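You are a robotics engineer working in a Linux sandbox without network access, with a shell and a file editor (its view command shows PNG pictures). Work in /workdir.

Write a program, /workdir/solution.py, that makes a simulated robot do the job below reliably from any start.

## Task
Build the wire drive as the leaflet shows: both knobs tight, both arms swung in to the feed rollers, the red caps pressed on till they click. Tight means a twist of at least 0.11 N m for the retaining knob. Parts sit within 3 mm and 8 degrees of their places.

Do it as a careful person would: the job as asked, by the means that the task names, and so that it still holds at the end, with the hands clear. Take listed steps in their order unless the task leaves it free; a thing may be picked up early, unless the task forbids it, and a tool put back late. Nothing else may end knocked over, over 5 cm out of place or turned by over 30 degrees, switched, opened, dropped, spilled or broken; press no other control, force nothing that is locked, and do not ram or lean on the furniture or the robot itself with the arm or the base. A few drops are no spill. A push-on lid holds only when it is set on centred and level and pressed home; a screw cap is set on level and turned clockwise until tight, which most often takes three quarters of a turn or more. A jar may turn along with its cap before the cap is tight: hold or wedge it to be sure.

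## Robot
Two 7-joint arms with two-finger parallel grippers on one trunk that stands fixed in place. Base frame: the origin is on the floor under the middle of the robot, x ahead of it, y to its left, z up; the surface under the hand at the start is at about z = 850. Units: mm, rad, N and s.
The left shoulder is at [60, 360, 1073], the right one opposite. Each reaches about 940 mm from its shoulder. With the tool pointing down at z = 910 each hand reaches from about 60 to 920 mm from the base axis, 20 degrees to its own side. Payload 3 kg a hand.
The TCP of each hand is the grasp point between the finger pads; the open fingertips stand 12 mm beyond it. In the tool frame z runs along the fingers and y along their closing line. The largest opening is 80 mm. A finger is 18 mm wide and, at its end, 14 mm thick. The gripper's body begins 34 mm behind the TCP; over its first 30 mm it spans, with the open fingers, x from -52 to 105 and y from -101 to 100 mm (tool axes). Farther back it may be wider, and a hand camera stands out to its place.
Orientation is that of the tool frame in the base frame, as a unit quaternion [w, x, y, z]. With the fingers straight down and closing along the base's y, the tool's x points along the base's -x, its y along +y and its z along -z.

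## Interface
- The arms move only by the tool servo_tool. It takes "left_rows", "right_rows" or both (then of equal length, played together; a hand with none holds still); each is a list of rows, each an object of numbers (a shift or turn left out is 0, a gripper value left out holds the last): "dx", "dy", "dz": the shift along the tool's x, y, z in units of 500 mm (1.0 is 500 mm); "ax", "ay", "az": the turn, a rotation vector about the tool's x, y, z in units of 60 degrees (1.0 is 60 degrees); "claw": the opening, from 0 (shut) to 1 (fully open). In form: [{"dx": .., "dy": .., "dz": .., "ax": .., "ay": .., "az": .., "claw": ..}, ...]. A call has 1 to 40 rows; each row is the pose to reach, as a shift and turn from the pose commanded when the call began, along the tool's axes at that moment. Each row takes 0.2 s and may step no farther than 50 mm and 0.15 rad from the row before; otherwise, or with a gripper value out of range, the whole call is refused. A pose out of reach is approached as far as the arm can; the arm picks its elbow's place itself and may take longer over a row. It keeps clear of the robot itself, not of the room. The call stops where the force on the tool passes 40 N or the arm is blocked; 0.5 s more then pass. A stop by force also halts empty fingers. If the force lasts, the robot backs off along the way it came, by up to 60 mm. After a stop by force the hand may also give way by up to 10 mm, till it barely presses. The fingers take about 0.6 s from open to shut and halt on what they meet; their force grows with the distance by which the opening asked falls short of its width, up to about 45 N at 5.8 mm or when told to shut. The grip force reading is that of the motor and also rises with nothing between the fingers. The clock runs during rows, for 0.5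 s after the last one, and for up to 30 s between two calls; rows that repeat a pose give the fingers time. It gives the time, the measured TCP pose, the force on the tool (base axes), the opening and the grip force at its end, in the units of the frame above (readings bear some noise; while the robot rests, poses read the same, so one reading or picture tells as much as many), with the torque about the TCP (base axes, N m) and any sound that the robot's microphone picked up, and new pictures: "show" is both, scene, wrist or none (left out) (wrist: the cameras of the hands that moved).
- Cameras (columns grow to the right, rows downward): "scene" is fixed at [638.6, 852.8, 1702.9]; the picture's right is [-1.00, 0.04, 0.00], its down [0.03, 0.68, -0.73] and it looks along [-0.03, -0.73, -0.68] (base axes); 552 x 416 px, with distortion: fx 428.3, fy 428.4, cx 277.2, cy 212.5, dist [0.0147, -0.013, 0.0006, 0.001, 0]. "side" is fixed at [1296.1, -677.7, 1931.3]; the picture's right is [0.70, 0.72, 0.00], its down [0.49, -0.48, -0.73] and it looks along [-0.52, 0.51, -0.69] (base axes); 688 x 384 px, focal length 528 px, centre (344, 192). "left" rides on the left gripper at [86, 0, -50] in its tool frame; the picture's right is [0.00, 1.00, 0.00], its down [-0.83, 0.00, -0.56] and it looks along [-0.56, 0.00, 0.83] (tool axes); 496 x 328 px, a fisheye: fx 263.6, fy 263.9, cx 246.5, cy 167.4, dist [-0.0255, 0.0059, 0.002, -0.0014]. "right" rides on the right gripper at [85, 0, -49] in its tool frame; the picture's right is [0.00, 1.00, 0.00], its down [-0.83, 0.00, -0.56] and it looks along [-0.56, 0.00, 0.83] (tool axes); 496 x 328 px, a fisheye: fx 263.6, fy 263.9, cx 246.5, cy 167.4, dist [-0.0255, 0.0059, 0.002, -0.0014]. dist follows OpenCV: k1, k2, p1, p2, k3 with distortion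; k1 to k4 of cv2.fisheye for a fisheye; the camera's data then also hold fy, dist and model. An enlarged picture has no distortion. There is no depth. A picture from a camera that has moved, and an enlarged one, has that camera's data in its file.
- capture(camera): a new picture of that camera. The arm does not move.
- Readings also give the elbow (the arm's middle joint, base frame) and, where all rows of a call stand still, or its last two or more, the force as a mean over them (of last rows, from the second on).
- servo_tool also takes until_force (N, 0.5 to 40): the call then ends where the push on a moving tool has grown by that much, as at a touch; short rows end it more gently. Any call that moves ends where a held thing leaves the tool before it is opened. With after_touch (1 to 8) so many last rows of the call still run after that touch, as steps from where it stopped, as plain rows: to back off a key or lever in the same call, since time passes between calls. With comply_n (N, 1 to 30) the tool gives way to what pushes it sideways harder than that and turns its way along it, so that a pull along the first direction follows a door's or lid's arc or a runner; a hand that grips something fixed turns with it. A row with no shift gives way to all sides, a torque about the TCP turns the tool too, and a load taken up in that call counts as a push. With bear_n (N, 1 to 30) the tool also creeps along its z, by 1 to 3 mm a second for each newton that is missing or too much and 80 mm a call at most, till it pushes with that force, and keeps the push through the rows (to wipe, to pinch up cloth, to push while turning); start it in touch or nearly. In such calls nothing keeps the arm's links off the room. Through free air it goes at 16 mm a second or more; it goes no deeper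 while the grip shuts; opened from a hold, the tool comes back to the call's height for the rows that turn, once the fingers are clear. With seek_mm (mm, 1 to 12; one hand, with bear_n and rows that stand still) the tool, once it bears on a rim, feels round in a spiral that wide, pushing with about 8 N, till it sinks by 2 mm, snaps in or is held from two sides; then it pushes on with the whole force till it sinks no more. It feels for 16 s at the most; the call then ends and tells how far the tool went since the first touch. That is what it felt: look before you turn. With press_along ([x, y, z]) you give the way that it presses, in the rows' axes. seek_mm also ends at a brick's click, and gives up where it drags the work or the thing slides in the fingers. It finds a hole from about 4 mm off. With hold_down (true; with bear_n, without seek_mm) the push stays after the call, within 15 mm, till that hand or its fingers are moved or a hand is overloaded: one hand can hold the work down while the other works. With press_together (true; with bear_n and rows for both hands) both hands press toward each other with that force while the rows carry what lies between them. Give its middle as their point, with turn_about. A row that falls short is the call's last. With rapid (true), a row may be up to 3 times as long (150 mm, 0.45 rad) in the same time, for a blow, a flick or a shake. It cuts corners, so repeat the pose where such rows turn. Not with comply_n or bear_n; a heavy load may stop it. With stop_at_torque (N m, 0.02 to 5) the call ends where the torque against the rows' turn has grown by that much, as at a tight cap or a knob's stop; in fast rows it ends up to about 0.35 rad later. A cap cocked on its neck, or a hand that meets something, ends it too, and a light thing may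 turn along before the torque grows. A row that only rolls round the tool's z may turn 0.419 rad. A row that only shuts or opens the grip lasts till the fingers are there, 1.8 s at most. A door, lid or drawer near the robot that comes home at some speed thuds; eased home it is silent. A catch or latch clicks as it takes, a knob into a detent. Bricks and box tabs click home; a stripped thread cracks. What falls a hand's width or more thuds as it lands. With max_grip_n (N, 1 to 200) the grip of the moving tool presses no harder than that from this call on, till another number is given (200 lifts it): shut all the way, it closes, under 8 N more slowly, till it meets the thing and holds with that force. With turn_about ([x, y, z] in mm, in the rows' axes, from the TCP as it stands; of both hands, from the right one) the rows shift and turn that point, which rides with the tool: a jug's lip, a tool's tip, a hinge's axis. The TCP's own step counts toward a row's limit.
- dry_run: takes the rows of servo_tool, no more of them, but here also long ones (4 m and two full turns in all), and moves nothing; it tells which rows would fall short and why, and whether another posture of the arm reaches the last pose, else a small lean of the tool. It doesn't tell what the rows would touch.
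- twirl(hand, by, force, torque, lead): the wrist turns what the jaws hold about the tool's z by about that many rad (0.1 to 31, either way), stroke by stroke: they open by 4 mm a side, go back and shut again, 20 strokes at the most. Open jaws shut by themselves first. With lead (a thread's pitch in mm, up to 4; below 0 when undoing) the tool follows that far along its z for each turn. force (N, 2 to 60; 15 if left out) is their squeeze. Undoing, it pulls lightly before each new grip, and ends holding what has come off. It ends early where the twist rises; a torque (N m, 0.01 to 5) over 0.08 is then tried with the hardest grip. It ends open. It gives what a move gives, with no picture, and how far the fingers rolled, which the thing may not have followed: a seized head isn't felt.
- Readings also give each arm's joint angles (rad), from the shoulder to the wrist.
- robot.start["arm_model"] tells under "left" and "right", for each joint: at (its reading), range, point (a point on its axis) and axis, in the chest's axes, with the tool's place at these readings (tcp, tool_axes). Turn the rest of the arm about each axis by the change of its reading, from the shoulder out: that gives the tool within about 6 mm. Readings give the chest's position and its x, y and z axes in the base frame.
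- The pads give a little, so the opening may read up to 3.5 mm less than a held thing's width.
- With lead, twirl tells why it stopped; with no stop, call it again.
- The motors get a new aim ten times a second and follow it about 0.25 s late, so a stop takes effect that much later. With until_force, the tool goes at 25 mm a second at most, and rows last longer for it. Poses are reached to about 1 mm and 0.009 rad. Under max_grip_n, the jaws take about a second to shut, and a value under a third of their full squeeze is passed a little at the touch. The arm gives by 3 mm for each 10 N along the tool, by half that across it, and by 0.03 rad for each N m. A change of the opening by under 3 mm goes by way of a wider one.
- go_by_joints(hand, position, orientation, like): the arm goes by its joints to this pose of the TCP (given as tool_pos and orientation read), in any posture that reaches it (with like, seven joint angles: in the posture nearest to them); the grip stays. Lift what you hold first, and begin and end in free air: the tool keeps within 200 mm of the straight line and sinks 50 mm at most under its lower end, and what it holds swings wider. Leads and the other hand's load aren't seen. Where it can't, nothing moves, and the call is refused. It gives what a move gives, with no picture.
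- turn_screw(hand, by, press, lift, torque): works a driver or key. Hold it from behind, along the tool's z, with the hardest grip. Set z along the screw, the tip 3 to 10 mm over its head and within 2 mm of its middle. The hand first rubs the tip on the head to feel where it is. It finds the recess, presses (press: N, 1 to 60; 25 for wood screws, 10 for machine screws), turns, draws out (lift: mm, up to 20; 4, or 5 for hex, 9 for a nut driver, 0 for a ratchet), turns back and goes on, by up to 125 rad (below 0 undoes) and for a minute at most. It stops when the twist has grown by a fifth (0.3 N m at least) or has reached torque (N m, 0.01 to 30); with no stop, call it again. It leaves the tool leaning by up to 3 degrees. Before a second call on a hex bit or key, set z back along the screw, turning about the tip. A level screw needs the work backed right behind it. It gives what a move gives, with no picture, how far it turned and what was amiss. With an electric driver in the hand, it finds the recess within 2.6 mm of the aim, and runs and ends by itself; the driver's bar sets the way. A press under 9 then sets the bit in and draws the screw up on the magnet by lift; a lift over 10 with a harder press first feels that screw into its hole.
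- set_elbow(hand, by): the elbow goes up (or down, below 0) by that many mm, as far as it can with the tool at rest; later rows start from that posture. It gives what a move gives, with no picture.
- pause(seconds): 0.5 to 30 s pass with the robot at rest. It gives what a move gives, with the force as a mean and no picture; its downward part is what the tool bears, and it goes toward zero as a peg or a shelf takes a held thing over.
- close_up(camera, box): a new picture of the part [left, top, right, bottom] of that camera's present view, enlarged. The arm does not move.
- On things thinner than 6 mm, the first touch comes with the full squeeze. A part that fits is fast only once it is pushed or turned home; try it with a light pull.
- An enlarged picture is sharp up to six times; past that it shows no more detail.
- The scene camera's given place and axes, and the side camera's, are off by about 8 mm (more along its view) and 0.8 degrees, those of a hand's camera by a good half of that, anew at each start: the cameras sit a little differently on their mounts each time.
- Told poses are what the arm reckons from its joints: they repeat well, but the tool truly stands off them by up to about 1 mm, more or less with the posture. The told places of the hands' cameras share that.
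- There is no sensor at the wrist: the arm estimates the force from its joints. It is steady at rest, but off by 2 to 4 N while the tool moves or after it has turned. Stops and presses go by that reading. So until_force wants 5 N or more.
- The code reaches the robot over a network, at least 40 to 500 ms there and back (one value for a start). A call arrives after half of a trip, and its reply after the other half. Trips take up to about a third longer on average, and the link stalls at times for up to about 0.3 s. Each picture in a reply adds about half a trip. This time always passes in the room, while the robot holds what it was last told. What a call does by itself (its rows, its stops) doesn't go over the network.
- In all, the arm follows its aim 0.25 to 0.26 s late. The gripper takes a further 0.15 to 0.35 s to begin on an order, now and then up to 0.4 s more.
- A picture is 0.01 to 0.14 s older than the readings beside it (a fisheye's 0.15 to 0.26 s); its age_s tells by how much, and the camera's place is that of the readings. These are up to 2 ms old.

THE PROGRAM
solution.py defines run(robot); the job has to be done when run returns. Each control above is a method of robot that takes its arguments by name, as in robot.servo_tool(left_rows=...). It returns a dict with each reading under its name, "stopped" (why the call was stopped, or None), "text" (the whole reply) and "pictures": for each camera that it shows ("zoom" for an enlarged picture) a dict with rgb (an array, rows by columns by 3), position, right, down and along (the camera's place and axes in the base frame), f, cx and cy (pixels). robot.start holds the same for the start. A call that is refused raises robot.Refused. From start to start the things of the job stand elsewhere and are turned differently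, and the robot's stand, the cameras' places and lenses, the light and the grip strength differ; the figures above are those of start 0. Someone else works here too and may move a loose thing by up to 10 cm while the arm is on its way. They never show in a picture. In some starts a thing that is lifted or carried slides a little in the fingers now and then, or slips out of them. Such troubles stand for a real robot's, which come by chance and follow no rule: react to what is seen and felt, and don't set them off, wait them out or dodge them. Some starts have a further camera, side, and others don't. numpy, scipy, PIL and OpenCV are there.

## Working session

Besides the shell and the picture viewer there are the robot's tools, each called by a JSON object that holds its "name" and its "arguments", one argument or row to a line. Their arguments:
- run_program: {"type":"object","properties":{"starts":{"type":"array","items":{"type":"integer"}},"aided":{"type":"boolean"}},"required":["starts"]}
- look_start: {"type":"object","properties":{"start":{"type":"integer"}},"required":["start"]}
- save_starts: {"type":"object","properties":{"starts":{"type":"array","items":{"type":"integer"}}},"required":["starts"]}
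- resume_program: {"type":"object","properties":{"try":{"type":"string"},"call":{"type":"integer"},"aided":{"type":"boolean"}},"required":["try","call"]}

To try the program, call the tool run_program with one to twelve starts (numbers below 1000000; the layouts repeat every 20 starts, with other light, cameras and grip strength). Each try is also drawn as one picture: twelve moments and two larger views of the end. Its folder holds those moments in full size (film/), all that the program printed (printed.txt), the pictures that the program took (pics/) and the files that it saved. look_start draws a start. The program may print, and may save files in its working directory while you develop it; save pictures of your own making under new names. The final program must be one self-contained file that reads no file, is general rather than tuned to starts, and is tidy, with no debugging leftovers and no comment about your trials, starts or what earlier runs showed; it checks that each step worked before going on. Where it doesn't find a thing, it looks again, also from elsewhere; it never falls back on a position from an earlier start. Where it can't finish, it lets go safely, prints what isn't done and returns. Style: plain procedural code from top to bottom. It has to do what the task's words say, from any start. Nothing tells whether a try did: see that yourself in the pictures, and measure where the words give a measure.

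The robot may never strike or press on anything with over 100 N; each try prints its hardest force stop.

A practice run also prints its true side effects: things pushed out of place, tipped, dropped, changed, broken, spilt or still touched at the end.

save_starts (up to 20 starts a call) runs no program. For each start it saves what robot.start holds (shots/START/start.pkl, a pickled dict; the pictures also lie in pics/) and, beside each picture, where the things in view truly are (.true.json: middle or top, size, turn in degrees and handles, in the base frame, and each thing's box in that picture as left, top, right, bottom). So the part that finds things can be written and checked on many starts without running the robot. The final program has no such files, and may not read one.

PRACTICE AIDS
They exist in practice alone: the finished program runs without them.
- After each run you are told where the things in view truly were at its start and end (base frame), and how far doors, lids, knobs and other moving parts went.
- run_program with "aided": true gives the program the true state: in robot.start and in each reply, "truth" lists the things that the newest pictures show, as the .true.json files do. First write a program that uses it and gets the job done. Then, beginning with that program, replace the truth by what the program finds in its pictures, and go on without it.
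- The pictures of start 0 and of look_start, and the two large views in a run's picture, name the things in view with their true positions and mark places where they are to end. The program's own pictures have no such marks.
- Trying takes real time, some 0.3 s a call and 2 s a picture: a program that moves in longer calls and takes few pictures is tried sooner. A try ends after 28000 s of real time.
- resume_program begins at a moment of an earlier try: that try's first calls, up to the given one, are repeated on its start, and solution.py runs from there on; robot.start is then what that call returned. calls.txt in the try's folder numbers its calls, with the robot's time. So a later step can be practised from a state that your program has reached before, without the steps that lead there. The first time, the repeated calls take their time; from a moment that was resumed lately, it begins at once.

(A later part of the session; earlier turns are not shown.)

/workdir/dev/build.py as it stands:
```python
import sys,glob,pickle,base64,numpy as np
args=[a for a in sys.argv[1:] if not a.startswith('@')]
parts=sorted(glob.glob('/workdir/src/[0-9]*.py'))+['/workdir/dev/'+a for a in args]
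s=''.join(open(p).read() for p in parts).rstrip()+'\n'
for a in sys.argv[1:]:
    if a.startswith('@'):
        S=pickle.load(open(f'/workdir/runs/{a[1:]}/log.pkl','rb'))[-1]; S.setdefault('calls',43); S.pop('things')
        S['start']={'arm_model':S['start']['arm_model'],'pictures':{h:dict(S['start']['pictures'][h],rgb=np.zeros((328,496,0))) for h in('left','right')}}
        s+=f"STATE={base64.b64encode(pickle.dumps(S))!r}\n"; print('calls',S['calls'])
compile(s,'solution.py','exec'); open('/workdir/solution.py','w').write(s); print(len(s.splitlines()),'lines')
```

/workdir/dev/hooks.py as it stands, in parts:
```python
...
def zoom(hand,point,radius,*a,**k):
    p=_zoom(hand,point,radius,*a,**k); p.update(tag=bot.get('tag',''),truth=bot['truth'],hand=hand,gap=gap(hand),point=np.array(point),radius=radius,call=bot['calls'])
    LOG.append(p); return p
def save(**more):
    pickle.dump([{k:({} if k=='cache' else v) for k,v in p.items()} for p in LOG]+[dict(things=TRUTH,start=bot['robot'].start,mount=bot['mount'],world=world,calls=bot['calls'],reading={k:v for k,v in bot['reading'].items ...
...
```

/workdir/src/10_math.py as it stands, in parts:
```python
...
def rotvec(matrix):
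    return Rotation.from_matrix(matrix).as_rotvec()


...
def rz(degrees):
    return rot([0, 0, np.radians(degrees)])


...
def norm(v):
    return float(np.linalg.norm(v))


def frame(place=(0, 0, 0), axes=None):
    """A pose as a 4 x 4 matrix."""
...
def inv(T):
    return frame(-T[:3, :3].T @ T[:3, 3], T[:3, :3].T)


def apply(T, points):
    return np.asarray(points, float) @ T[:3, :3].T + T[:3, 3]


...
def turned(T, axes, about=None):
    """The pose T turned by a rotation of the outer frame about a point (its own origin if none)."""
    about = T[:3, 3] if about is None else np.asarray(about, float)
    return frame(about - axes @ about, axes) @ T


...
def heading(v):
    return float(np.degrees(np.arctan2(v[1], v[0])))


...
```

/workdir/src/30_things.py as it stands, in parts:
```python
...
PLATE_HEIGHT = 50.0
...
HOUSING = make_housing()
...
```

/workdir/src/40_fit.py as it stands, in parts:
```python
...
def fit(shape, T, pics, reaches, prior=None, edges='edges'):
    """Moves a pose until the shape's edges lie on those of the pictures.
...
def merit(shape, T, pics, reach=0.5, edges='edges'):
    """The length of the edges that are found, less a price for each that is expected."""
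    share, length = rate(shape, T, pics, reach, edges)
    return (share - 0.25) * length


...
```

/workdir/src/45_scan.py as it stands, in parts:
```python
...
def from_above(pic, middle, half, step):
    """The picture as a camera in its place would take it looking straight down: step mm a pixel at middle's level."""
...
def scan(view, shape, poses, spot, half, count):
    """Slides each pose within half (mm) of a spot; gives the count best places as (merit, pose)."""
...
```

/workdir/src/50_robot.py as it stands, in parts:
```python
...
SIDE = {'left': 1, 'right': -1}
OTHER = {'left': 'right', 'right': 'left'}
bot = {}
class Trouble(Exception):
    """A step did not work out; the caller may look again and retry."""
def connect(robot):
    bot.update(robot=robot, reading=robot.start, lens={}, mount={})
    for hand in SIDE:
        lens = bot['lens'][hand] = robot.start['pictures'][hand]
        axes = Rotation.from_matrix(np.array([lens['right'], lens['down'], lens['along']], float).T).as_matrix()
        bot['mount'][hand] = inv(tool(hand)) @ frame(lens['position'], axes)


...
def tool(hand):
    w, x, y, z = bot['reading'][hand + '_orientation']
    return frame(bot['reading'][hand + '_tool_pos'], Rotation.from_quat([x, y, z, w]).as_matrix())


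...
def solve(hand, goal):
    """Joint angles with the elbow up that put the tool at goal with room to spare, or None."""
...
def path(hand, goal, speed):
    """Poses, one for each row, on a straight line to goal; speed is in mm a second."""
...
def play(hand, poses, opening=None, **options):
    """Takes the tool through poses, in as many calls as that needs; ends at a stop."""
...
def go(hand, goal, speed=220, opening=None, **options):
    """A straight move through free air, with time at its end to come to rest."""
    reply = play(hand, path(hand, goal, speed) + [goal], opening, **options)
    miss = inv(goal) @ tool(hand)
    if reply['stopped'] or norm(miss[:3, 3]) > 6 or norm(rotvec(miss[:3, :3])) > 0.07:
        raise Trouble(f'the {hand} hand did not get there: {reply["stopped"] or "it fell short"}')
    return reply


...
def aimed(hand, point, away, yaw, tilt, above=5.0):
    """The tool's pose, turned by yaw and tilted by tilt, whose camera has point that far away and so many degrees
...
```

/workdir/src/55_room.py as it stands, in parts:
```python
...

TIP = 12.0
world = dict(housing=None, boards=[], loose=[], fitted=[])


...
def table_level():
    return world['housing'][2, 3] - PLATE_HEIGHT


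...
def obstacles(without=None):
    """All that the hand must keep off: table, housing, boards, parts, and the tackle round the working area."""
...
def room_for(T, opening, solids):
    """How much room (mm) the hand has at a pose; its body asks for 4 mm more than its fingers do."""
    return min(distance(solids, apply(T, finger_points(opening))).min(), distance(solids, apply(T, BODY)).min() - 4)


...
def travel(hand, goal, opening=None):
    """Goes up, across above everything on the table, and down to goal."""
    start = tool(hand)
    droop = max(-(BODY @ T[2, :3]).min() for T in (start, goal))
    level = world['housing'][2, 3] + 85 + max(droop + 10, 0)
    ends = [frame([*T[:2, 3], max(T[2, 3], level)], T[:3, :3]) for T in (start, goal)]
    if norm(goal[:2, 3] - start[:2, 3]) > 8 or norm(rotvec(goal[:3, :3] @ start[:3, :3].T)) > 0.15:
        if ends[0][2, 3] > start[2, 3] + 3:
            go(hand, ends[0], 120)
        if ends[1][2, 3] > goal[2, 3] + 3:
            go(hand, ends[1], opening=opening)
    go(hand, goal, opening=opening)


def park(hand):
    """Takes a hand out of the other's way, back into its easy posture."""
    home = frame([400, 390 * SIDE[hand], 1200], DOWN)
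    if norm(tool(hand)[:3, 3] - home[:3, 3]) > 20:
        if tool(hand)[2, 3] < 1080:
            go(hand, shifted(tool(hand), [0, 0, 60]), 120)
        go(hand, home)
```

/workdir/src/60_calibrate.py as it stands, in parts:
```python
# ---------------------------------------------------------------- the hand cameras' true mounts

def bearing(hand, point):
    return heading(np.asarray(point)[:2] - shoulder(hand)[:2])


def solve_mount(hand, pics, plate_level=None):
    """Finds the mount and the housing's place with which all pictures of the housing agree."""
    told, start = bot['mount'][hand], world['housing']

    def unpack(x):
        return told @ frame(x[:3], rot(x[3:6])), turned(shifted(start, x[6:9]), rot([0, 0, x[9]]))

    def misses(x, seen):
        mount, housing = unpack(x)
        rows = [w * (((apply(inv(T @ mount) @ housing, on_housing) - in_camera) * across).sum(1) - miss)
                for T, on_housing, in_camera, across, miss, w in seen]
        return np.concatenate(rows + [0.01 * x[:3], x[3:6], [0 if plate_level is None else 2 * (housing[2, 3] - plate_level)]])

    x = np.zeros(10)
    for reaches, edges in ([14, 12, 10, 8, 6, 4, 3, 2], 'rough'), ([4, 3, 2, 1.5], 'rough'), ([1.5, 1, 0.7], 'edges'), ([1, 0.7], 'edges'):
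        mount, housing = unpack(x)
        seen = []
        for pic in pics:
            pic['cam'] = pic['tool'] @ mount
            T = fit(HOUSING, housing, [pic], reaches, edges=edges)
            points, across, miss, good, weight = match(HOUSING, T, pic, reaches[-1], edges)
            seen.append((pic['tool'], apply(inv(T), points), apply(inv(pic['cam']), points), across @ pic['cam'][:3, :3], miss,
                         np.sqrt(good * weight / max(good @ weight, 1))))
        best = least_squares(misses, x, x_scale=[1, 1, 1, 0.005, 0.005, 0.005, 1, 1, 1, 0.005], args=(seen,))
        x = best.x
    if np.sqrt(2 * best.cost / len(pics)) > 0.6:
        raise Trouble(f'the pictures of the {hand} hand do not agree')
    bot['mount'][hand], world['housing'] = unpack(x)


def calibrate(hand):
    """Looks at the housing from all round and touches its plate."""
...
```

View /workdir/m.png

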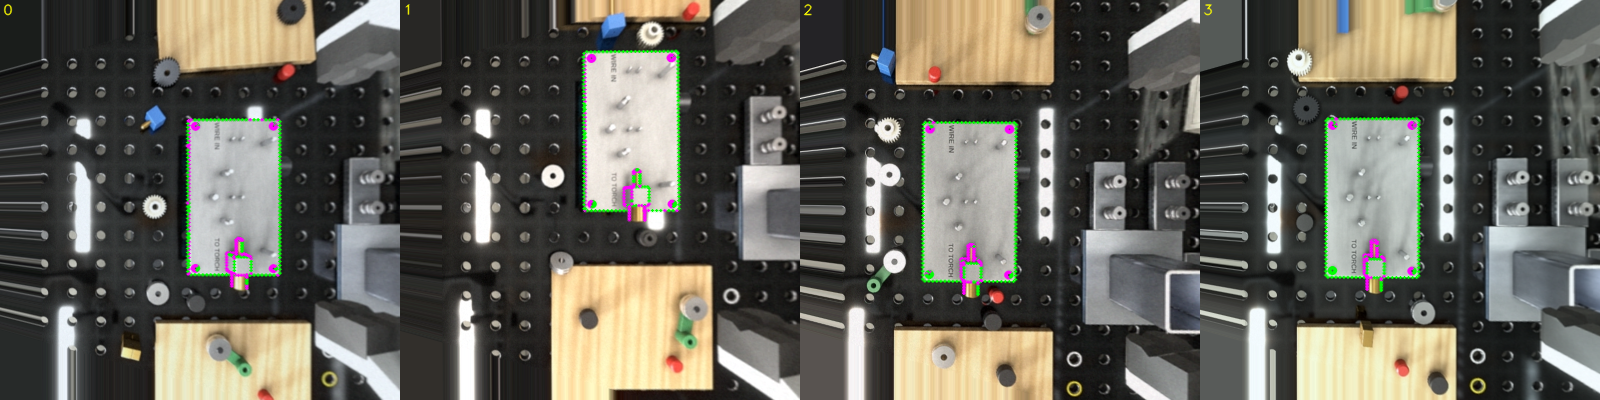

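```bash
cd /workdir && python - <<'E'
s=open('src/60_calibrate.py').read()
s=s.replace('''def solve_mount(''','''def look(hand, point, radius, away, turn=0, tilt=15):
    """Takes the camera to a point, turned so far from the arm's bearing or as near to that as it can, and pictures it."""
    park(OTHER[hand])
    solids = obstacles() if world['housing'] is not None else []
    for more_turn, more_tilt in (0, 0), (0, -15), (-45, 0), (45, 0), (-90, 0), (-90, -15), (-180, 0), (-180, -20), (0, -30):
        view = aimed(hand, point, away, bearing(hand, point) + turn + more_turn, tilt + more_tilt)
        if solve(hand, view) is not None and room_for(view, 80, solids) > 20:
            travel(hand, view, 80)
            return zoom(hand, point, radius)
    raise Trouble(f'the {hand} camera cannot get to {np.round(point[:2])}')


def find_housing():
    poses = np.array([frame(axes=rz(yaw)) for yaw in range(0, 360, 3)])
    for hand, x, y in ('left', 610, 20), ('right', 610, -20), ('left', 610, 260), ('right', 610, -260), ('left', 440, 20), ('right', 780, -20):
        spot = np.array([x, y, NOMINAL_TABLE + PLATE_HEIGHT])
        pic = look(hand, spot, 250, 380, tilt=12)
        fits = []
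        for _, T in scan(from_above(pic, spot, 330, 1.5), HOUSING, poses, spot, 220, 4):
            for start in T, turned(T, rz(180)):
                fits.append(fit(HOUSING, start, [pic], [8, 6, 5, 4, 3, 2, 2], (start, np.diag([0, 0, 0, 1e5, 1e5, 0])), 'rough'))
        T = max(fits, key=lambda T: merit(HOUSING, T, [pic], 1.5, 'rough'))
        if merit(HOUSING, T, [pic], 1.5, 'rough') > 330:
            world['housing'] = frame(T[:3, 3], rz(heading(T[:3, 0])))
            return
    raise Trouble('the housing is not in sight')


def solve_mount(''')
s=s.replace("# ---------------------------------------------------------------- the hand cameras' true mounts","# ---------------------------------------------------------------- the housing, and the hand cameras' true mounts")
open('src/60_calibrate.py','w').write(s)
s=open('src/55_room.py').read()
s=s.replace("    return world['housing'][2, 3] - PLATE_HEIGHT","    return NOMINAL_TABLE if world['housing'] is None else world['housing'][2, 3] - PLATE_HEIGHT")
s=s.replace("TIP = 12.0\n","TIP = 12.0\nNOMINAL_TABLE = 850.0\n").replace("level = world['housing'][2, 3] + 85 +","level = table_level() + 135 +")
open('src/55_room.py','w').write(s)
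s=open('src/50_robot.py').read()
s=s.replace('''    reply = play(hand, path(hand, goal, speed) + [goal], opening, **options)
    miss = inv(goal) @ tool(hand)
    if reply['stopped'] or norm(miss[:3, 3]) > 6 or norm(rotvec(miss[:3, :3])) > 0.07:
        raise Trouble(f'the {hand} hand did not get there: {reply["stopped"] or "it fell short"}')
    return reply
''','''    for _ in range(2):
        reply = play(hand, path(hand, goal, speed) + [goal], opening, **options)
        miss = inv(goal) @ tool(hand)
        if reply['stopped']:
            break
        if norm(miss[:3, 3]) < 4 and norm(rotvec(miss[:3, :3])) < 0.04:
            return
    raise Trouble(f'the {hand} hand did not get there: {reply["stopped"] or "it fell short"}')
''')
open('src/50_robot.py','w').write(s)
E
cat > dev/t_survey.py <<'E'
def run(robot):
    connect(robot)
    try:
        bot['tag']='first'; find_housing(); H0=world['housing'][:3,3]
        bot['tag']='H'
        for h in SIDE: calibrate(h)
        H=world['housing']; print(H0,H[:3,3],round(heading(H[:3,0]),2))
        for h in ('right','left'):
            s=SIDE[h]
            bot['tag']='wide'; look(h,apply(H,[0,305*s,-34]),230,380)
            for tag,turn,tiles in (('A',0,[(-125,410),(55,410),(55,250),(-125,250),(-125,85),(55,85)]),('B',-90,[(55,170),(-125,0),(-125,170),(-125,335),(55,335)])):
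                bot['tag']=tag
                for x,y in tiles:
                    try: look(h,apply(H,[x,y*s,-36]),130,300,turn,18)
                    except Trouble as e: print(tag,x,y,e)
    except Exception: traceback.print_exc()
    save()
E
python dev/build.py hooks.py t_survey.py
```

```text
965 lines
```

{"name": "run_program", "arguments": {
  "starts": [41,42,43,44,45,46,47,48,51,52,53,58],
  "aided": true
}}

```text
start 41: the program ran to its end; ended at 162 s after 91 calls; force stops 0; side effects: none; picture: runs/013_start41/film.png
truly, at the start (base frame, mm): middle wire guide middle [581.0, -258.0, 865.0], turned 102.0 degrees; inlet wire guide middle [534.0, 307.0, 881.0], turned 103.0 degrees; drive pinion middle [472.0, 319.0, 869.0], turned -1.0 degrees; gear wheel middle [433.0, 19.0, 855.0], turned -29.0 degrees; feed roller middle [451.0, -159.0, 856.0], turned 49.0 degrees; pressure arm middle [638.0, 303.0, 878.0], turned 125.0 degrees; gear wheel middle [451.0, 228.0, 868.0], turned 19.0 degrees; feed roller middle [599.0, -496.0, 872.0], turned 149.0 degrees; pressure arm middle [665.0, -411.0, 878.0], turned -44.0 degrees; retaining knob middle [546.0, -430.0, 875.0], turned -90.0 degrees; pivot cap middle [611.0, 73.0, 858.0], turned -45.0 degrees; retaining knob middle [574.0, -366.0, 875.0], turned 145.0 degrees; pivot cap middle [444.0, -423.0, 860.0], turned -89.0 degrees; roller board middle [586.0, -400.0, 858.0], turned -91.0 degrees; wire drive housing middle [575.0, -90.0, 890.0], turned -90.0 degrees; steel test strip middle [530.0, -640.0, 853.0], turned -87.0 degrees
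truly, at the end (base frame, mm): middle wire guide middle [581.0, -258.0, 865.0], turned 102.0 degrees; inlet wire guide middle [534.0, 307.0, 881.0], turned 103.0 degrees; drive pinion middle [472.0, 319.0, 869.0], turned -1.0 degrees; gear wheel middle [433.0, 19.0, 855.0], turned -29.0 degrees; feed roller middle [451.0, -159.0, 856.0], turned 49.0 degrees; pressure arm middle [638.0, 303.0, 878.0], turned 125.0 degrees; gear wheel middle [451.0, 228.0, 868.0], turned 19.0 degrees; feed roller middle [599.0, -496.0, 872.0], turned 149.0 degrees; pressure arm middle [665.0, -411.0, 878.0], turned -44.0 degrees; retaining knob middle [546.0, -430.0, 875.0], turned -90.0 degrees; pivot cap middle [611.0, 73.0, 858.0], turned -45.0 degrees; retaining knob middle [574.0, -366.0, 875.0], turned 145.0 degrees; pivot cap middle [444.0, -423.0, 860.0], turned -89.0 degrees; gear board middle [589.0, 236.0, 858.0], turned -74.0 degrees; roller board middle [586.0, -400.0, 858.0], turned -91.0 degrees; wire drive housing middle [575.0, -90.0, 890.0], turned -90.0 degrees
truly, parts that move: emergency stop knob slides from 0 (shut) to 7 (open) mm: 0 at the start, 0 to 0 on the way, 0 at the end; axis far button slides from 0 (shut) to 4 (open) mm: -0 at the start, -0 to -0 on the way, -0 at the end; axis carriage slides from 0 (shut) to 1300 (open) mm: 0 at the start, 0 to 0 on the way, 0 at the end
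[561.51 -85.47 898.16] [562.28 -83.39 900.36] 0.1

start 42: the program ran to its end; ended at 190 s after 91 calls; force stops 0; side effects: none; picture: runs/013_start42/film.png
truly, at the start (base frame, mm): middle wire guide middle [589.0, -465.0, 865.0], turned 161.0 degrees; inlet wire guide middle [704.0, 265.0, 881.0], turned 23.0 degrees; drive pinion middle [495.0, 256.0, 870.0], turned 102.0 degrees; gear wheel middle [587.0, 134.0, 855.0], turned 118.0 degrees; feed roller middle [646.0, -426.0, 872.0], turned -85.0 degrees; pressure arm middle [520.0, 162.0, 877.0], turned -116.0 degrees; gear wheel middle [482.0, -14.0, 855.0], turned 172.0 degrees; feed roller middle [589.0, -243.0, 872.0], turned -98.0 degrees; pressure arm middle [621.0, -333.0, 878.0], turned 83.0 degrees; retaining knob middle [508.0, -124.0, 859.0], turned -164.0 degrees; pivot cap middle [716.0, 188.0, 874.0], turned -104.0 degrees; retaining knob middle [529.0, -245.0, 875.0], turned -34.0 degrees; pivot cap middle [563.0, -194.0, 858.0], turned -180.0 degrees; roller board middle [581.0, -332.0, 858.0], turned -91.0 degrees; wire drive housing middle [625.0, -40.0, 890.0], turned -90.0 degrees; gear board middle [633.0, 277.0, 858.0], turned -85.0 degrees
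truly, at the end (base frame, mm): middle wire guide middle [589.0, -465.0, 865.0], turned 161.0 degrees; inlet wire guide middle [704.0, 265.0, 881.0], turned 23.0 degrees; drive pinion middle [495.0, 256.0, 870.0], turned 102.0 degrees; gear wheel middle [587.0, 134.0, 855.0], turned 118.0 degrees; feed roller middle [646.0, -426.0, 872.0], turned -85.0 degrees; pressure arm middle [520.0, 162.0, 877.0], turned -116.0 degrees; gear wheel middle [482.0, -14.0, 855.0], turned 172.0 degrees; feed roller middle [589.0, -243.0, 872.0], turned -98.0 degrees; pressure arm middle [621.0, -333.0, 878.0], turned 83.0 degrees; retaining knob middle [508.0, -124.0, 859.0], turned -164.0 degrees; pivot cap middle [716.0, 188.0, 874.0], turned -104.0 degrees; retaining knob middle [529.0, -245.0, 875.0], turned -34.0 degrees; pivot cap middle [563.0, -194.0, 858.0], turned -180.0 degrees; gear board middle [633.0, 277.0, 858.0], turned -85.0 degrees; wire drive housing middle [625.0, -40.0, 890.0], turned -90.0 degrees; roller board middle [581.0, -332.0, 858.0], turned -91.0 degrees
truly, parts that move: emergency stop knob slides from 0 (shut) to 7 (open) mm: 0 at the start, 0 to 0 on the way, 0 at the end; axis carriage slides from 0 (shut) to 1300 (open) mm: 0 at the start, 0 to 0 on the way, 0 at the end
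[615.69 -26.32 898.08] [611.76 -33.52 900.17] -0.18

start 43: the program ran to its end; ended at 156 s after 90 calls; force stops 0; side effects: none; picture: runs/013_start43/film.png
truly, at the start (base frame, mm): middle wire guide middle [491.0, -142.0, 865.0], turned -76.0 degrees; inlet wire guide middle [508.0, 161.0, 865.0], turned 56.0 degrees; drive pinion middle [700.0, 351.0, 876.0], turned -76.0 degrees; gear wheel middle [607.0, 192.0, 855.0], turned -149.0 degrees; feed roller middle [550.0, -306.0, 872.0], turned -41.0 degrees; pressure arm middle [609.0, 449.0, 871.0], turned -74.0 degrees; gear wheel middle [712.0, 242.0, 871.0], turned 166.0 degrees; feed roller middle [606.0, -375.0, 872.0], turned -173.0 degrees; pressure arm middle [708.0, -262.0, 878.0], turned -93.0 degrees; retaining knob middle [711.0, -153.0, 859.0], turned -142.0 degrees; pivot cap middle [467.0, 189.0, 858.0], turned -131.0 degrees; retaining knob middle [545.0, -432.0, 859.0], turned -3.0 degrees; pivot cap middle [569.0, -257.0, 874.0], turned 83.0 degrees; gear board middle [628.0, 323.0, 858.0], turned -89.0 degrees; roller board middle [620.0, -298.0, 858.0], turned -93.0 degrees; wire drive housing middle [625.0, 10.0, 890.0], turned -90.0 degrees
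truly, at the end (base frame, mm): middle wire guide middle [491.0, -142.0, 865.0], turned -76.0 degrees; inlet wire guide middle [508.0, 161.0, 865.0], turned 56.0 degrees; drive pinion middle [700.0, 351.0, 876.0], turned -76.0 degrees; gear wheel middle [607.0, 192.0, 855.0], turned -149.0 degrees; feed roller middle [550.0, -306.0, 872.0], turned -41.0 degrees; pressure arm middle [609.0, 449.0, 871.0], turned -74.0 degrees; gear wheel middle [712.0, 242.0, 871.0], turned 166.0 degrees; feed roller middle [606.0, -375.0, 872.0], turned -173.0 degrees; pressure arm middle [708.0, -262.0, 878.0], turned -93.0 degrees; retaining knob middle [711.0, -153.0, 859.0], turned -142.0 degrees; pivot cap middle [467.0, 189.0, 858.0], turned -131.0 degrees; retaining knob middle [545.0, -432.0, 859.0], turned -3.0 degrees; pivot cap middle [569.0, -257.0, 874.0], turned 83.0 degrees; gear board middle [628.0, 323.0, 858.0], turned -89.0 degrees; wire drive housing middle [625.0, 10.0, 890.0], turned -90.0 degrees; knurled fixture pin middle [850.0, 50.0, 859.0], turned -90.0 degrees
truly, parts that move: emergency stop knob slides from 0 (shut) to 7 (open) mm: 0 at the start, 0 to 0 on the way, 0 at the end; axis far button slides from 0 (shut) to 4 (open) mm: -0 at the start, -0 to -0 on the way, -0 at the end; axis carriage slides from 0 (shut) to 1300 (open) mm: 0 at the start, 0 to 0 on the way, 0 at the end
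[617.74  18.43 901.52] [611.68  16.63 900.36] 0.07

start 44: the program ran to its end; ended at 146 s after 90 calls; force stops 0; side effects: none; picture: runs/013_start44/film.png
truly, at the start (base frame, mm): middle wire guide middle [479.0, -108.0, 865.0], turned -156.0 degrees; inlet wire guide middle [562.0, 461.0, 881.0], turned 148.0 degrees; drive pinion middle [521.0, 265.0, 876.0], turned -162.0 degrees; gear wheel middle [614.0, 297.0, 871.0], turned 169.0 degrees; feed roller middle [594.0, -367.0, 856.0], turned -130.0 degrees; pressure arm middle [645.0, 412.0, 878.0], turned -67.0 degrees; gear wheel middle [489.0, 482.0, 863.0], turned -173.0 degrees; feed roller middle [572.0, -236.0, 872.0], turned 98.0 degrees; pressure arm middle [444.0, -276.0, 875.0], turned -178.0 degrees; retaining knob middle [438.0, -192.0, 862.0], turned 29.0 degrees; pivot cap middle [460.0, 196.0, 858.0], turned 40.0 degrees; retaining knob middle [658.0, -110.0, 859.0], turned -106.0 degrees; pivot cap middle [658.0, -279.0, 874.0], turned 166.0 degrees; gear board middle [608.0, 368.0, 858.0], turned -87.0 degrees; roller board middle [583.0, -245.0, 858.0], turned -89.0 degrees; wire drive housing middle [575.0, 60.0, 890.0], turned -90.0 degrees
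truly, at the end (base frame, mm): middle wire guide middle [479.0, -108.0, 865.0], turned -156.0 degrees; inlet wire guide middle [562.0, 461.0, 881.0], turned 148.0 degrees; drive pinion middle [521.0, 265.0, 876.0], turned -162.0 degrees; gear wheel middle [614.0, 297.0, 871.0], turned 169.0 degrees; feed roller middle [594.0, -367.0, 856.0], turned -130.0 degrees; pressure arm middle [645.0, 412.0, 878.0], turned -67.0 degrees; gear wheel middle [489.0, 482.0, 863.0], turned -173.0 degrees; feed roller middle [572.0, -236.0, 872.0], turned 98.0 degrees; pressure arm middle [444.0, -276.0, 875.0], turned -178.0 degrees; retaining knob middle [438.0, -192.0, 862.0], turned 29.0 degrees; pivot cap middle [460.0, 196.0, 858.0], turned 40.0 degrees; retaining knob middle [658.0, -110.0, 859.0], turned -106.0 degrees; pivot cap middle [658.0, -279.0, 874.0], turned 166.0 degrees; gear board middle [608.0, 368.0, 858.0], turned -87.0 degrees; wire drive housing middle [575.0, 60.0, 890.0], turned -90.0 degrees; steel test strip middle [530.0, -490.0, 853.0], turned -87.0 degrees
truly, parts that move: emergency stop knob slides from 0 (shut) to 7 (open) mm: 0 at the start, 0 to 0 on the way, 0 at the end; axis far button slides from 0 (shut) to 4 (open) mm: -0 at the start, -0 to -0 on the way, -0 at the end; axis carriage slides from 0 (shut) to 1300 (open) mm: 0 at the start, 0 to 0 on the way, 0 at the end
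[566.64  61.64 892.6 ] [561.48  66.45 900.24] -0.66

start 45: the program ran to its end; ended at 153 s after 90 calls; force stops 0; side effects: none; picture: runs/013_start45/film.png
truly, at the start (base frame, mm): middle wire guide middle [565.0, -53.0, 865.0], turned 110.0 degrees; inlet wire guide middle [684.0, 281.0, 881.0], turned 144.0 degrees; drive pinion middle [628.0, 193.0, 860.0], turned -117.0 degrees; gear wheel middle [539.0, 279.0, 867.0], turned -78.0 degrees; feed roller middle [643.0, -153.0, 856.0], turned -163.0 degrees; pressure arm middle [770.0, 335.0, 878.0], turned 119.0 degrees; gear wheel middle [564.0, 438.0, 855.0], turned -89.0 degrees; feed roller middle [634.0, -313.0, 872.0], turned -37.0 degrees; pressure arm middle [727.0, -339.0, 878.0], turned -10.0 degrees; retaining knob middle [504.0, -364.0, 859.0], turned 153.0 degrees; pivot cap middle [685.0, 196.0, 858.0], turned -167.0 degrees; retaining knob middle [736.0, -443.0, 859.0], turned 104.0 degrees; pivot cap middle [755.0, -145.0, 858.0], turned 57.0 degrees; gear board middle [675.0, 315.0, 858.0], turned -90.0 degrees; roller board middle [688.0, -299.0, 858.0], turned -91.0 degrees; wire drive housing middle [675.0, 10.0, 890.0], turned -90.0 degrees
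truly, at the end (base frame, mm): middle wire guide middle [565.0, -53.0, 865.0], turned 110.0 degrees; inlet wire guide middle [684.0, 281.0, 881.0], turned 144.0 degrees; drive pinion middle [628.0, 193.0, 860.0], turned -117.0 degrees; gear wheel middle [539.0, 279.0, 867.0], turned -78.0 degrees; feed roller middle [643.0, -153.0, 856.0], turned -163.0 degrees; pressure arm middle [770.0, 335.0, 878.0], turned 119.0 degrees; gear wheel middle [564.0, 438.0, 855.0], turned -89.0 degrees; feed roller middle [634.0, -313.0, 872.0], turned -37.0 degrees; pressure arm middle [727.0, -339.0, 878.0], turned -10.0 degrees; retaining knob middle [504.0, -364.0, 859.0], turned 153.0 degrees; pivot cap middle [685.0, 196.0, 858.0], turned -167.0 degrees; retaining knob middle [736.0, -443.0, 859.0], turned 104.0 degrees; pivot cap middle [755.0, -145.0, 858.0], turned 57.0 degrees; gear board middle [675.0, 315.0, 858.0], turned -90.0 degrees; wire drive housing middle [675.0, 10.0, 890.0], turned -90.0 degrees; knurled fixture pin middle [900.0, 50.0, 859.0], turned -90.0 degrees
truly, parts that move: emergency stop knob slides from 0 (shut) to 7 (open) mm: 0 at the start, 0 to 0 on the way, 0 at the end; axis far button slides from 0 (shut) to 4 (open) mm: -0 at the start, -0 to -0 on the way, -0 at the end; axis carriage slides from 0 (shut) to 1300 (open) mm: 0 at the start, 0 to 0 on the way, 0 at the end
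[669.38  20.64 899.1 ] [661.95  16.03 900.97] -0.45

start 46: the program ran to its end; ended at 157 s after 90 calls; force stops 0; side effects: none; picture: runs/013_start46/film.png
truly, at the start (base frame, mm): middle wire guide middle [503.0, -240.0, 863.0], turned -103.0 degrees; inlet wire guide middle [536.0, 145.0, 865.0], turned -145.0 degrees; drive pinion middle [543.0, 1.0, 860.0], turned -97.0 degrees; gear wheel middle [562.0, 226.0, 869.0], turned 83.0 degrees; feed roller middle [643.0, -409.0, 865.0], turned 105.0 degrees; pressure arm middle [633.0, 398.0, 878.0], turned -116.0 degrees; gear wheel middle [768.0, 327.0, 871.0], turned -48.0 degrees; feed roller middle [549.0, -147.0, 856.0], turned -57.0 degrees; pressure arm middle [661.0, -240.0, 878.0], turned 142.0 degrees; retaining knob middle [613.0, -161.0, 859.0], turned 31.0 degrees; pivot cap middle [768.0, 232.0, 858.0], turned 117.0 degrees; retaining knob middle [712.0, -439.0, 859.0], turned 28.0 degrees; pivot cap middle [725.0, -314.0, 874.0], turned 159.0 degrees; roller board middle [675.0, -295.0, 858.0], turned -90.0 degrees; wire drive housing middle [675.0, 10.0, 890.0], turned -90.0 degrees; steel test strip middle [630.0, -540.0, 853.0], turned -87.0 degrees
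truly, at the end (base frame, mm): middle wire guide middle [503.0, -240.0, 863.0], turned -103.0 degrees; inlet wire guide middle [536.0, 145.0, 865.0], turned -145.0 degrees; drive pinion middle [543.0, 1.0, 860.0], turned -97.0 degrees; gear wheel middle [562.0, 226.0, 869.0], turned 83.0 degrees; feed roller middle [643.0, -409.0, 865.0], turned 105.0 degrees; pressure arm middle [633.0, 398.0, 878.0], turned -116.0 degrees; gear wheel middle [768.0, 327.0, 871.0], turned -48.0 degrees; feed roller middle [549.0, -147.0, 856.0], turned -57.0 degrees; pressure arm middle [661.0, -240.0, 878.0], turned 142.0 degrees; retaining knob middle [613.0, -161.0, 859.0], turned 31.0 degrees; pivot cap middle [768.0, 232.0, 858.0], turned 117.0 degrees; retaining knob middle [712.0, -439.0, 859.0], turned 28.0 degrees; pivot cap middle [725.0, -314.0, 874.0], turned 159.0 degrees; gear board middle [676.0, 339.0, 858.0], turned -86.0 degrees; wire drive housing middle [675.0, 10.0, 890.0], turned -90.0 degrees; knurled fixture pin middle [900.0, 50.0, 859.0], turned -90.0 degrees
truly, parts that move: emergency stop knob slides from 0 (shut) to 7 (open) mm: 0 at the start, 0 to 0 on the way, 0 at the end; axis carriage slides from 0 (shut) to 1300 (open) mm: 0 at the start, 0 to 0 on the way, 0 at the end
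[654.45   9.31 903.06] [661.21  17.61 900.47] -0.11

start 47: the program ran to its end; ended at 148 s after 91 calls; force stops 0; side effects: none; picture: runs/013_start47/film.png
truly, at the start (base frame, mm): middle wire guide middle [577.0, -308.0, 881.0], turned 34.0 degrees; inlet wire guide middle [447.0, 432.0, 869.0], turned -135.0 degrees; drive pinion middle [659.0, 185.0, 860.0], turned -29.0 degrees; gear wheel middle [679.0, 415.0, 865.0], turned -57.0 degrees; feed roller middle [525.0, -260.0, 872.0], turned -77.0 degrees; pressure arm middle [707.0, 303.0, 878.0], turned 169.0 degrees; gear wheel middle [529.0, 288.0, 871.0], turned 128.0 degrees; feed roller middle [512.0, -330.0, 867.0], turned 126.0 degrees; pressure arm middle [713.0, -309.0, 878.0], turned 133.0 degrees; retaining knob middle [720.0, -171.0, 859.0], turned 158.0 degrees; pivot cap middle [511.0, 186.0, 858.0], turned 112.0 degrees; retaining knob middle [642.0, -300.0, 875.0], turned 80.0 degrees; pivot cap middle [678.0, -379.0, 874.0], turned -133.0 degrees; gear board middle [615.0, 309.0, 858.0], turned -94.0 degrees; wire drive housing middle [625.0, 10.0, 890.0], turned -90.0 degrees; roller board middle [650.0, -321.0, 858.0], turned -91.0 degrees
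truly, at the end (base frame, mm): middle wire guide middle [577.0, -308.0, 881.0], turned 34.0 degrees; inlet wire guide middle [447.0, 432.0, 869.0], turned -135.0 degrees; drive pinion middle [659.0, 185.0, 860.0], turned -29.0 degrees; gear wheel middle [679.0, 415.0, 865.0], turned -57.0 degrees; feed roller middle [525.0, -260.0, 872.0], turned -77.0 degrees; pressure arm middle [707.0, 303.0, 878.0], turned 169.0 degrees; gear wheel middle [529.0, 288.0, 871.0], turned 128.0 degrees; feed roller middle [512.0, -330.0, 867.0], turned 126.0 degrees; pressure arm middle [713.0, -309.0, 878.0], turned 133.0 degrees; retaining knob middle [720.0, -171.0, 859.0], turned 158.0 degrees; pivot cap middle [511.0, 186.0, 858.0], turned 112.0 degrees; retaining knob middle [642.0, -300.0, 875.0], turned 80.0 degrees; pivot cap middle [678.0, -379.0, 874.0], turned -133.0 degrees; gear board middle [615.0, 309.0, 858.0], turned -94.0 degrees; wire drive leaflet middle [1023.0, 332.0, 983.0], turned -105.0 degrees; wire drive housing middle [625.0, 10.0, 890.0], turned -90.0 degrees
truly, parts that move: emergency stop knob slides from 0 (shut) to 7 (open) mm: 0 at the start, 0 to 0 on the way, 0 at the end; axis carriage slides from 0 (shut) to 1300 (open) mm: 0 at the start, 0 to 0 on the way, 0 at the end
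[611.27  16.24 891.38] [611.61  17.03 900.67] -0.28

start 48: the program ran to its end; ended at 175 s after 90 calls; force stops 0; side effects: none; picture: runs/013_start48/film.png
truly, at the start (base frame, mm): middle wire guide middle [713.0, -112.0, 865.0], turned -21.0 degrees; inlet wire guide middle [588.0, 385.0, 881.0], turned -176.0 degrees; drive pinion middle [578.0, 230.0, 860.0], turned -59.0 degrees; gear wheel middle [650.0, 250.0, 868.0], turned -38.0 degrees; feed roller middle [643.0, -352.0, 867.0], turned 7.0 degrees; pressure arm middle [669.0, 371.0, 878.0], turned 61.0 degrees; gear wheel middle [720.0, 277.0, 871.0], turned 11.0 degrees; feed roller middle [577.0, -146.0, 872.0], turned 16.0 degrees; pressure arm middle [758.0, -210.0, 878.0], turned 167.0 degrees; retaining knob middle [535.0, -362.0, 864.0], turned 160.0 degrees; pivot cap middle [688.0, 483.0, 858.0], turned 115.0 degrees; retaining knob middle [722.0, -362.0, 859.0], turned 81.0 degrees; pivot cap middle [549.0, -295.0, 874.0], turned -21.0 degrees; roller board middle [675.0, -245.0, 858.0], turned -90.0 degrees; steel test strip middle [630.0, -490.0, 853.0], turned -87.0 degrees; wire drive housing middle [675.0, 60.0, 890.0], turned -90.0 degrees
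truly, at the end (base frame, mm): middle wire guide middle [713.0, -112.0, 865.0], turned -21.0 degrees; inlet wire guide middle [588.0, 385.0, 881.0], turned -176.0 degrees; drive pinion middle [578.0, 230.0, 860.0], turned -59.0 degrees; gear wheel middle [650.0, 250.0, 868.0], turned -38.0 degrees; feed roller middle [643.0, -352.0, 867.0], turned 7.0 degrees; pressure arm middle [669.0, 371.0, 878.0], turned 61.0 degrees; gear wheel middle [720.0, 277.0, 871.0], turned 11.0 degrees; feed roller middle [577.0, -146.0, 872.0], turned 16.0 degrees; pressure arm middle [758.0, -210.0, 878.0], turned 167.0 degrees; retaining knob middle [535.0, -362.0, 864.0], turned 160.0 degrees; pivot cap middle [688.0, 483.0, 858.0], turned 115.0 degrees; retaining knob middle [722.0, -362.0, 859.0], turned 81.0 degrees; pivot cap middle [549.0, -295.0, 874.0], turned -21.0 degrees; gear board middle [703.0, 356.0, 858.0], turned -89.0 degrees; wire drive housing middle [675.0, 60.0, 890.0], turned -90.0 degrees; knurled fixture pin middle [900.0, 100.0, 859.0], turned -90.0 degrees
truly, parts that move: emergency stop knob slides from 0 (shut) to 7 (open) mm: 0 at the start, 0 to 0 on the way, 0 at the end; axis far button slides from 0 (shut) to 4 (open) mm: -0 at the start, -0 to -0 on the way, -0 at the end; axis carriage slides from 0 (shut) to 1300 (open) mm: 0 at the start, 0 to 0 on the way, 0 at the end
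[661.61  67.26 890.51] [662.11  66.44 900.29] -0.04

start 51: the program ran to its end; ended at 173 s after 90 calls; force stops 0; side effects: none; picture: runs/013_start51/film.png
truly, at the start (base frame, mm): middle wire guide middle [772.0, -531.0, 858.0], turned 146.0 degrees; inlet wire guide middle [655.0, 84.0, 863.0], turned 167.0 degrees; drive pinion middle [610.0, 94.0, 860.0], turned 126.0 degrees; gear wheel middle [700.0, 339.0, 855.0], turned 39.0 degrees; feed roller middle [553.0, -381.0, 872.0], turned -174.0 degrees; pressure arm middle [670.0, 188.0, 878.0], turned -174.0 degrees; gear wheel middle [555.0, 15.0, 855.0], turned 83.0 degrees; feed roller middle [705.0, -458.0, 872.0], turned 80.0 degrees; pressure arm middle [736.0, -276.0, 870.0], turned 24.0 degrees; retaining knob middle [544.0, -223.0, 859.0], turned 12.0 degrees; pivot cap middle [671.0, 239.0, 874.0], turned 119.0 degrees; retaining knob middle [520.0, -472.0, 864.0], turned 95.0 degrees; pivot cap middle [664.0, -343.0, 874.0], turned -72.0 degrees; wire drive housing middle [675.0, -90.0, 890.0], turned -90.0 degrees; gear board middle [681.0, 217.0, 858.0], turned -93.0 degrees; roller board middle [675.0, -395.0, 858.0], turned -90.0 degrees
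truly, at the end (base frame, mm): middle wire guide middle [772.0, -531.0, 858.0], turned 146.0 degrees; inlet wire guide middle [655.0, 84.0, 863.0], turned 167.0 degrees; drive pinion middle [610.0, 94.0, 860.0], turned 126.0 degrees; gear wheel middle [700.0, 339.0, 855.0], turned 39.0 degrees; feed roller middle [553.0, -381.0, 872.0], turned -174.0 degrees; pressure arm middle [670.0, 188.0, 878.0], turned -174.0 degrees; gear wheel middle [555.0, 15.0, 855.0], turned 83.0 degrees; feed roller middle [705.0, -458.0, 872.0], turned 80.0 degrees; pressure arm middle [736.0, -276.0, 870.0], turned 24.0 degrees; retaining knob middle [544.0, -223.0, 859.0], turned 12.0 degrees; pivot cap middle [671.0, 239.0, 874.0], turned 119.0 degrees; retaining knob middle [520.0, -472.0, 864.0], turned 95.0 degrees; pivot cap middle [664.0, -343.0, 874.0], turned -72.0 degrees; gear board middle [681.0, 217.0, 858.0], turned -93.0 degrees; wire drive housing middle [675.0, -90.0, 890.0], turned -90.0 degrees; knurled fixture pin middle [900.0, -50.0, 859.0], turned -90.0 degrees
truly, parts that move: emergency stop knob slides from 0 (shut) to 7 (open) mm: 0 at the start, 0 to 0 on the way, 0 at the end; axis carriage slides from 0 (shut) to 1300 (open) mm: 0 at the start, 0 to 0 on the way, 0 at the end
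[664.65 -81.91 891.55] [661.75 -83.58 900.29] -0.04

start 52: the program ran to its end; ended at 169 s after 89 calls; force stops 0; side effects: none; picture: runs/013_start52/film.png
truly, at the start (base frame, mm): middle wire guide middle [640.0, -326.0, 858.0], turned 22.0 degrees; inlet wire guide middle [644.0, 308.0, 868.0], turned 101.0 degrees; drive pinion middle [712.0, 290.0, 860.0], turned -86.0 degrees; gear wheel middle [705.0, 537.0, 855.0], turned 100.0 degrees; feed roller middle [560.0, -89.0, 868.0], turned 138.0 degrees; pressure arm middle [673.0, 414.0, 878.0], turned 75.0 degrees; gear wheel middle [580.0, 523.0, 866.0], turned 104.0 degrees; feed roller middle [547.0, 53.0, 856.0], turned -138.0 degrees; pressure arm middle [760.0, -177.0, 878.0], turned 80.0 degrees; retaining knob middle [704.0, -50.0, 859.0], turned 144.0 degrees; pivot cap middle [769.0, 317.0, 874.0], turned -54.0 degrees; retaining knob middle [601.0, -175.0, 875.0], turned 25.0 degrees; pivot cap middle [739.0, -249.0, 874.0], turned 59.0 degrees; roller board middle [675.0, -195.0, 858.0], turned -90.0 degrees; wire drive housing middle [675.0, 110.0, 890.0], turned -90.0 degrees; gear board middle [675.0, 415.0, 858.0], turned -90.0 degrees
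truly, at the end (base frame, mm): middle wire guide middle [640.0, -326.0, 858.0], turned 22.0 degrees; inlet wire guide middle [644.0, 308.0, 868.0], turned 101.0 degrees; drive pinion middle [712.0, 290.0, 860.0], turned -86.0 degrees; gear wheel middle [705.0, 537.0, 855.0], turned 100.0 degrees; feed roller middle [560.0, -89.0, 868.0], turned 138.0 degrees; pressure arm middle [673.0, 414.0, 878.0], turned 75.0 degrees; gear wheel middle [580.0, 523.0, 866.0], turned 104.0 degrees; feed roller middle [547.0, 53.0, 856.0], turned -138.0 degrees; pressure arm middle [760.0, -177.0, 878.0], turned 80.0 degrees; retaining knob middle [704.0, -50.0, 859.0], turned 144.0 degrees; pivot cap middle [769.0, 317.0, 874.0], turned -54.0 degrees; retaining knob middle [601.0, -175.0, 875.0], turned 25.0 degrees; pivot cap middle [739.0, -249.0, 874.0], turned 59.0 degrees; gear board middle [675.0, 415.0, 858.0], turned -90.0 degrees; wire drive housing middle [675.0, 110.0, 890.0], turned -90.0 degrees; knurled fixture pin middle [900.0, 150.0, 859.0], turned -90.0 degrees
truly, parts that move: emergency stop knob slides from 0 (shut) to 7 (open) mm: 0 at the start, 0 to 0 on the way, 0 at the end; axis far button slides from 0 (shut) to 4 (open) mm: -0 at the start, -0 to -0 on the way, -0 at the end; axis carriage slides from 0 (shut) to 1300 (open) mm: 0 at the start, 0 to 0 on the way, 0 at the end
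[661.13 115.12 904.81] [661.67 116.67 900.07] -0.34

start 53: the program ran to its end; ended at 175 s after 90 calls; force stops 0; side effects: none; picture: runs/013_start53/film.png
truly, at the start (base frame, mm): middle wire guide middle [659.0, -232.0, 881.0], turned 58.0 degrees; inlet wire guide middle [570.0, 243.0, 881.0], turned -154.0 degrees; drive pinion middle [483.0, 110.0, 860.0], turned -107.0 degrees; gear wheel middle [669.0, 212.0, 867.0], turned -125.0 degrees; feed roller middle [647.0, -334.0, 872.0], turned -15.0 degrees; pressure arm middle [665.0, 388.0, 878.0], turned 48.0 degrees; gear wheel middle [586.0, 311.0, 871.0], turned -161.0 degrees; feed roller middle [600.0, -151.0, 856.0], turned -5.0 degrees; pressure arm middle [720.0, -423.0, 871.0], turned 125.0 degrees; retaining knob middle [484.0, -65.0, 859.0], turned 6.0 degrees; pivot cap middle [479.0, 412.0, 860.0], turned 174.0 degrees; retaining knob middle [657.0, -446.0, 859.0], turned -80.0 degrees; pivot cap middle [654.0, -148.0, 858.0], turned 116.0 degrees; gear board middle [598.0, 309.0, 858.0], turned -81.0 degrees; wire drive housing middle [625.0, 10.0, 890.0], turned -90.0 degrees; roller board middle [625.0, -295.0, 858.0], turned -90.0 degrees
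truly, at the end (base frame, mm): middle wire guide middle [659.0, -232.0, 881.0], turned 58.0 degrees; inlet wire guide middle [570.0, 243.0, 881.0], turned -154.0 degrees; drive pinion middle [483.0, 110.0, 860.0], turned -107.0 degrees; gear wheel middle [669.0, 212.0, 867.0], turned -125.0 degrees; feed roller middle [647.0, -334.0, 872.0], turned -15.0 degrees; pressure arm middle [665.0, 388.0, 878.0], turned 48.0 degrees; gear wheel middle [586.0, 311.0, 871.0], turned -161.0 degrees; feed roller middle [600.0, -151.0, 856.0], turned -5.0 degrees; pressure arm middle [720.0, -423.0, 871.0], turned 125.0 degrees; retaining knob middle [484.0, -65.0, 859.0], turned 6.0 degrees; pivot cap middle [479.0, 412.0, 860.0], turned 174.0 degrees; retaining knob middle [657.0, -446.0, 859.0], turned -80.0 degrees; pivot cap middle [654.0, -148.0, 858.0], turned 116.0 degrees; gear board middle [598.0, 309.0, 858.0], turned -81.0 degrees; wire drive housing middle [625.0, 10.0, 890.0], turned -90.0 degrees; knurled fixture pin middle [850.0, 50.0, 859.0], turned -90.0 degrees
truly, parts that move: emergency stop knob slides from 0 (shut) to 7 (open) mm: 0 at the start, 0 to 0 on the way, 0 at the end; axis carriage slides from 0 (shut) to 1300 (open) mm: 0 at the start, 0 to 0 on the way, 0 at the end
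[611.8   11.79 891.21] [611.97  16.58 900.08] -0.08

start 58: the program ran to its end; ended at 155 s after 90 calls; force stops 0; side effects: none; picture: runs/013_start58/film.png
truly, at the start (base frame, mm): middle wire guide middle [762.0, -208.0, 865.0], turned -118.0 degrees; inlet wire guide middle [500.0, 250.0, 869.0], turned -143.0 degrees; drive pinion middle [666.0, 266.0, 876.0], turned 165.0 degrees; gear wheel middle [719.0, 146.0, 863.0], turned 99.0 degrees; feed roller middle [622.0, -401.0, 872.0], turned -7.0 degrees; pressure arm middle [744.0, 307.0, 878.0], turned -90.0 degrees; gear wheel middle [639.0, 370.0, 868.0], turned -174.0 degrees; feed roller middle [712.0, -269.0, 872.0], turned 75.0 degrees; pressure arm middle [557.0, -250.0, 878.0], turned -106.0 degrees; retaining knob middle [678.0, -207.0, 859.0], turned -74.0 degrees; pivot cap middle [551.0, 132.0, 858.0], turned 13.0 degrees; retaining knob middle [628.0, -464.0, 859.0], turned 52.0 degrees; pivot cap middle [739.0, -466.0, 858.0], turned -164.0 degrees; roller board middle [663.0, -344.0, 858.0], turned -90.0 degrees; gear board middle [675.0, 265.0, 858.0], turned -90.0 degrees; wire drive housing middle [675.0, -40.0, 890.0], turned -90.0 degrees
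truly, at the end (base frame, mm): middle wire guide middle [762.0, -208.0, 865.0], turned -118.0 degrees; inlet wire guide middle [500.0, 250.0, 869.0], turned -143.0 degrees; drive pinion middle [666.0, 266.0, 876.0], turned 165.0 degrees; gear wheel middle [719.0, 146.0, 863.0], turned 99.0 degrees; feed roller middle [622.0, -401.0, 872.0], turned -7.0 degrees; pressure arm middle [744.0, 307.0, 878.0], turned -90.0 degrees; gear wheel middle [639.0, 370.0, 868.0], turned -174.0 degrees; feed roller middle [712.0, -269.0, 872.0], turned 75.0 degrees; pressure arm middle [557.0, -250.0, 878.0], turned -106.0 degrees; retaining knob middle [678.0, -207.0, 859.0], turned -74.0 degrees; pivot cap middle [551.0, 132.0, 858.0], turned 13.0 degrees; retaining knob middle [628.0, -464.0, 859.0], turned 52.0 degrees; pivot cap middle [739.0, -466.0, 858.0], turned -164.0 degrees; gear board middle [675.0, 265.0, 858.0], turned -90.0 degrees; wire drive housing middle [675.0, -40.0, 890.0], turned -90.0 degrees; knurled fixture pin middle [900.0, 0.0, 859.0], turned -90.0 degrees
truly, parts that move: emergency stop knob slides from 0 (shut) to 7 (open) mm: 0 at the start, 0 to 0 on the way, 0 at the end; axis far button slides from 0 (shut) to 4 (open) mm: -0 at the start, -0 to -0 on the way, -0 at the end; axis carriage slides from 0 (shut) to 1300 (open) mm: 0 at the start, 0 to 0 on the way, 0 at the end
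[661.14 -34.1  887.33] [661.78 -33.68 900.36] 0.21
```

```bash
cd /workdir; du -sh runs; df -h . | tail -1
```

```text
1.1G	runs
/dev/vda        252G  2.6G   79G   4% /
```

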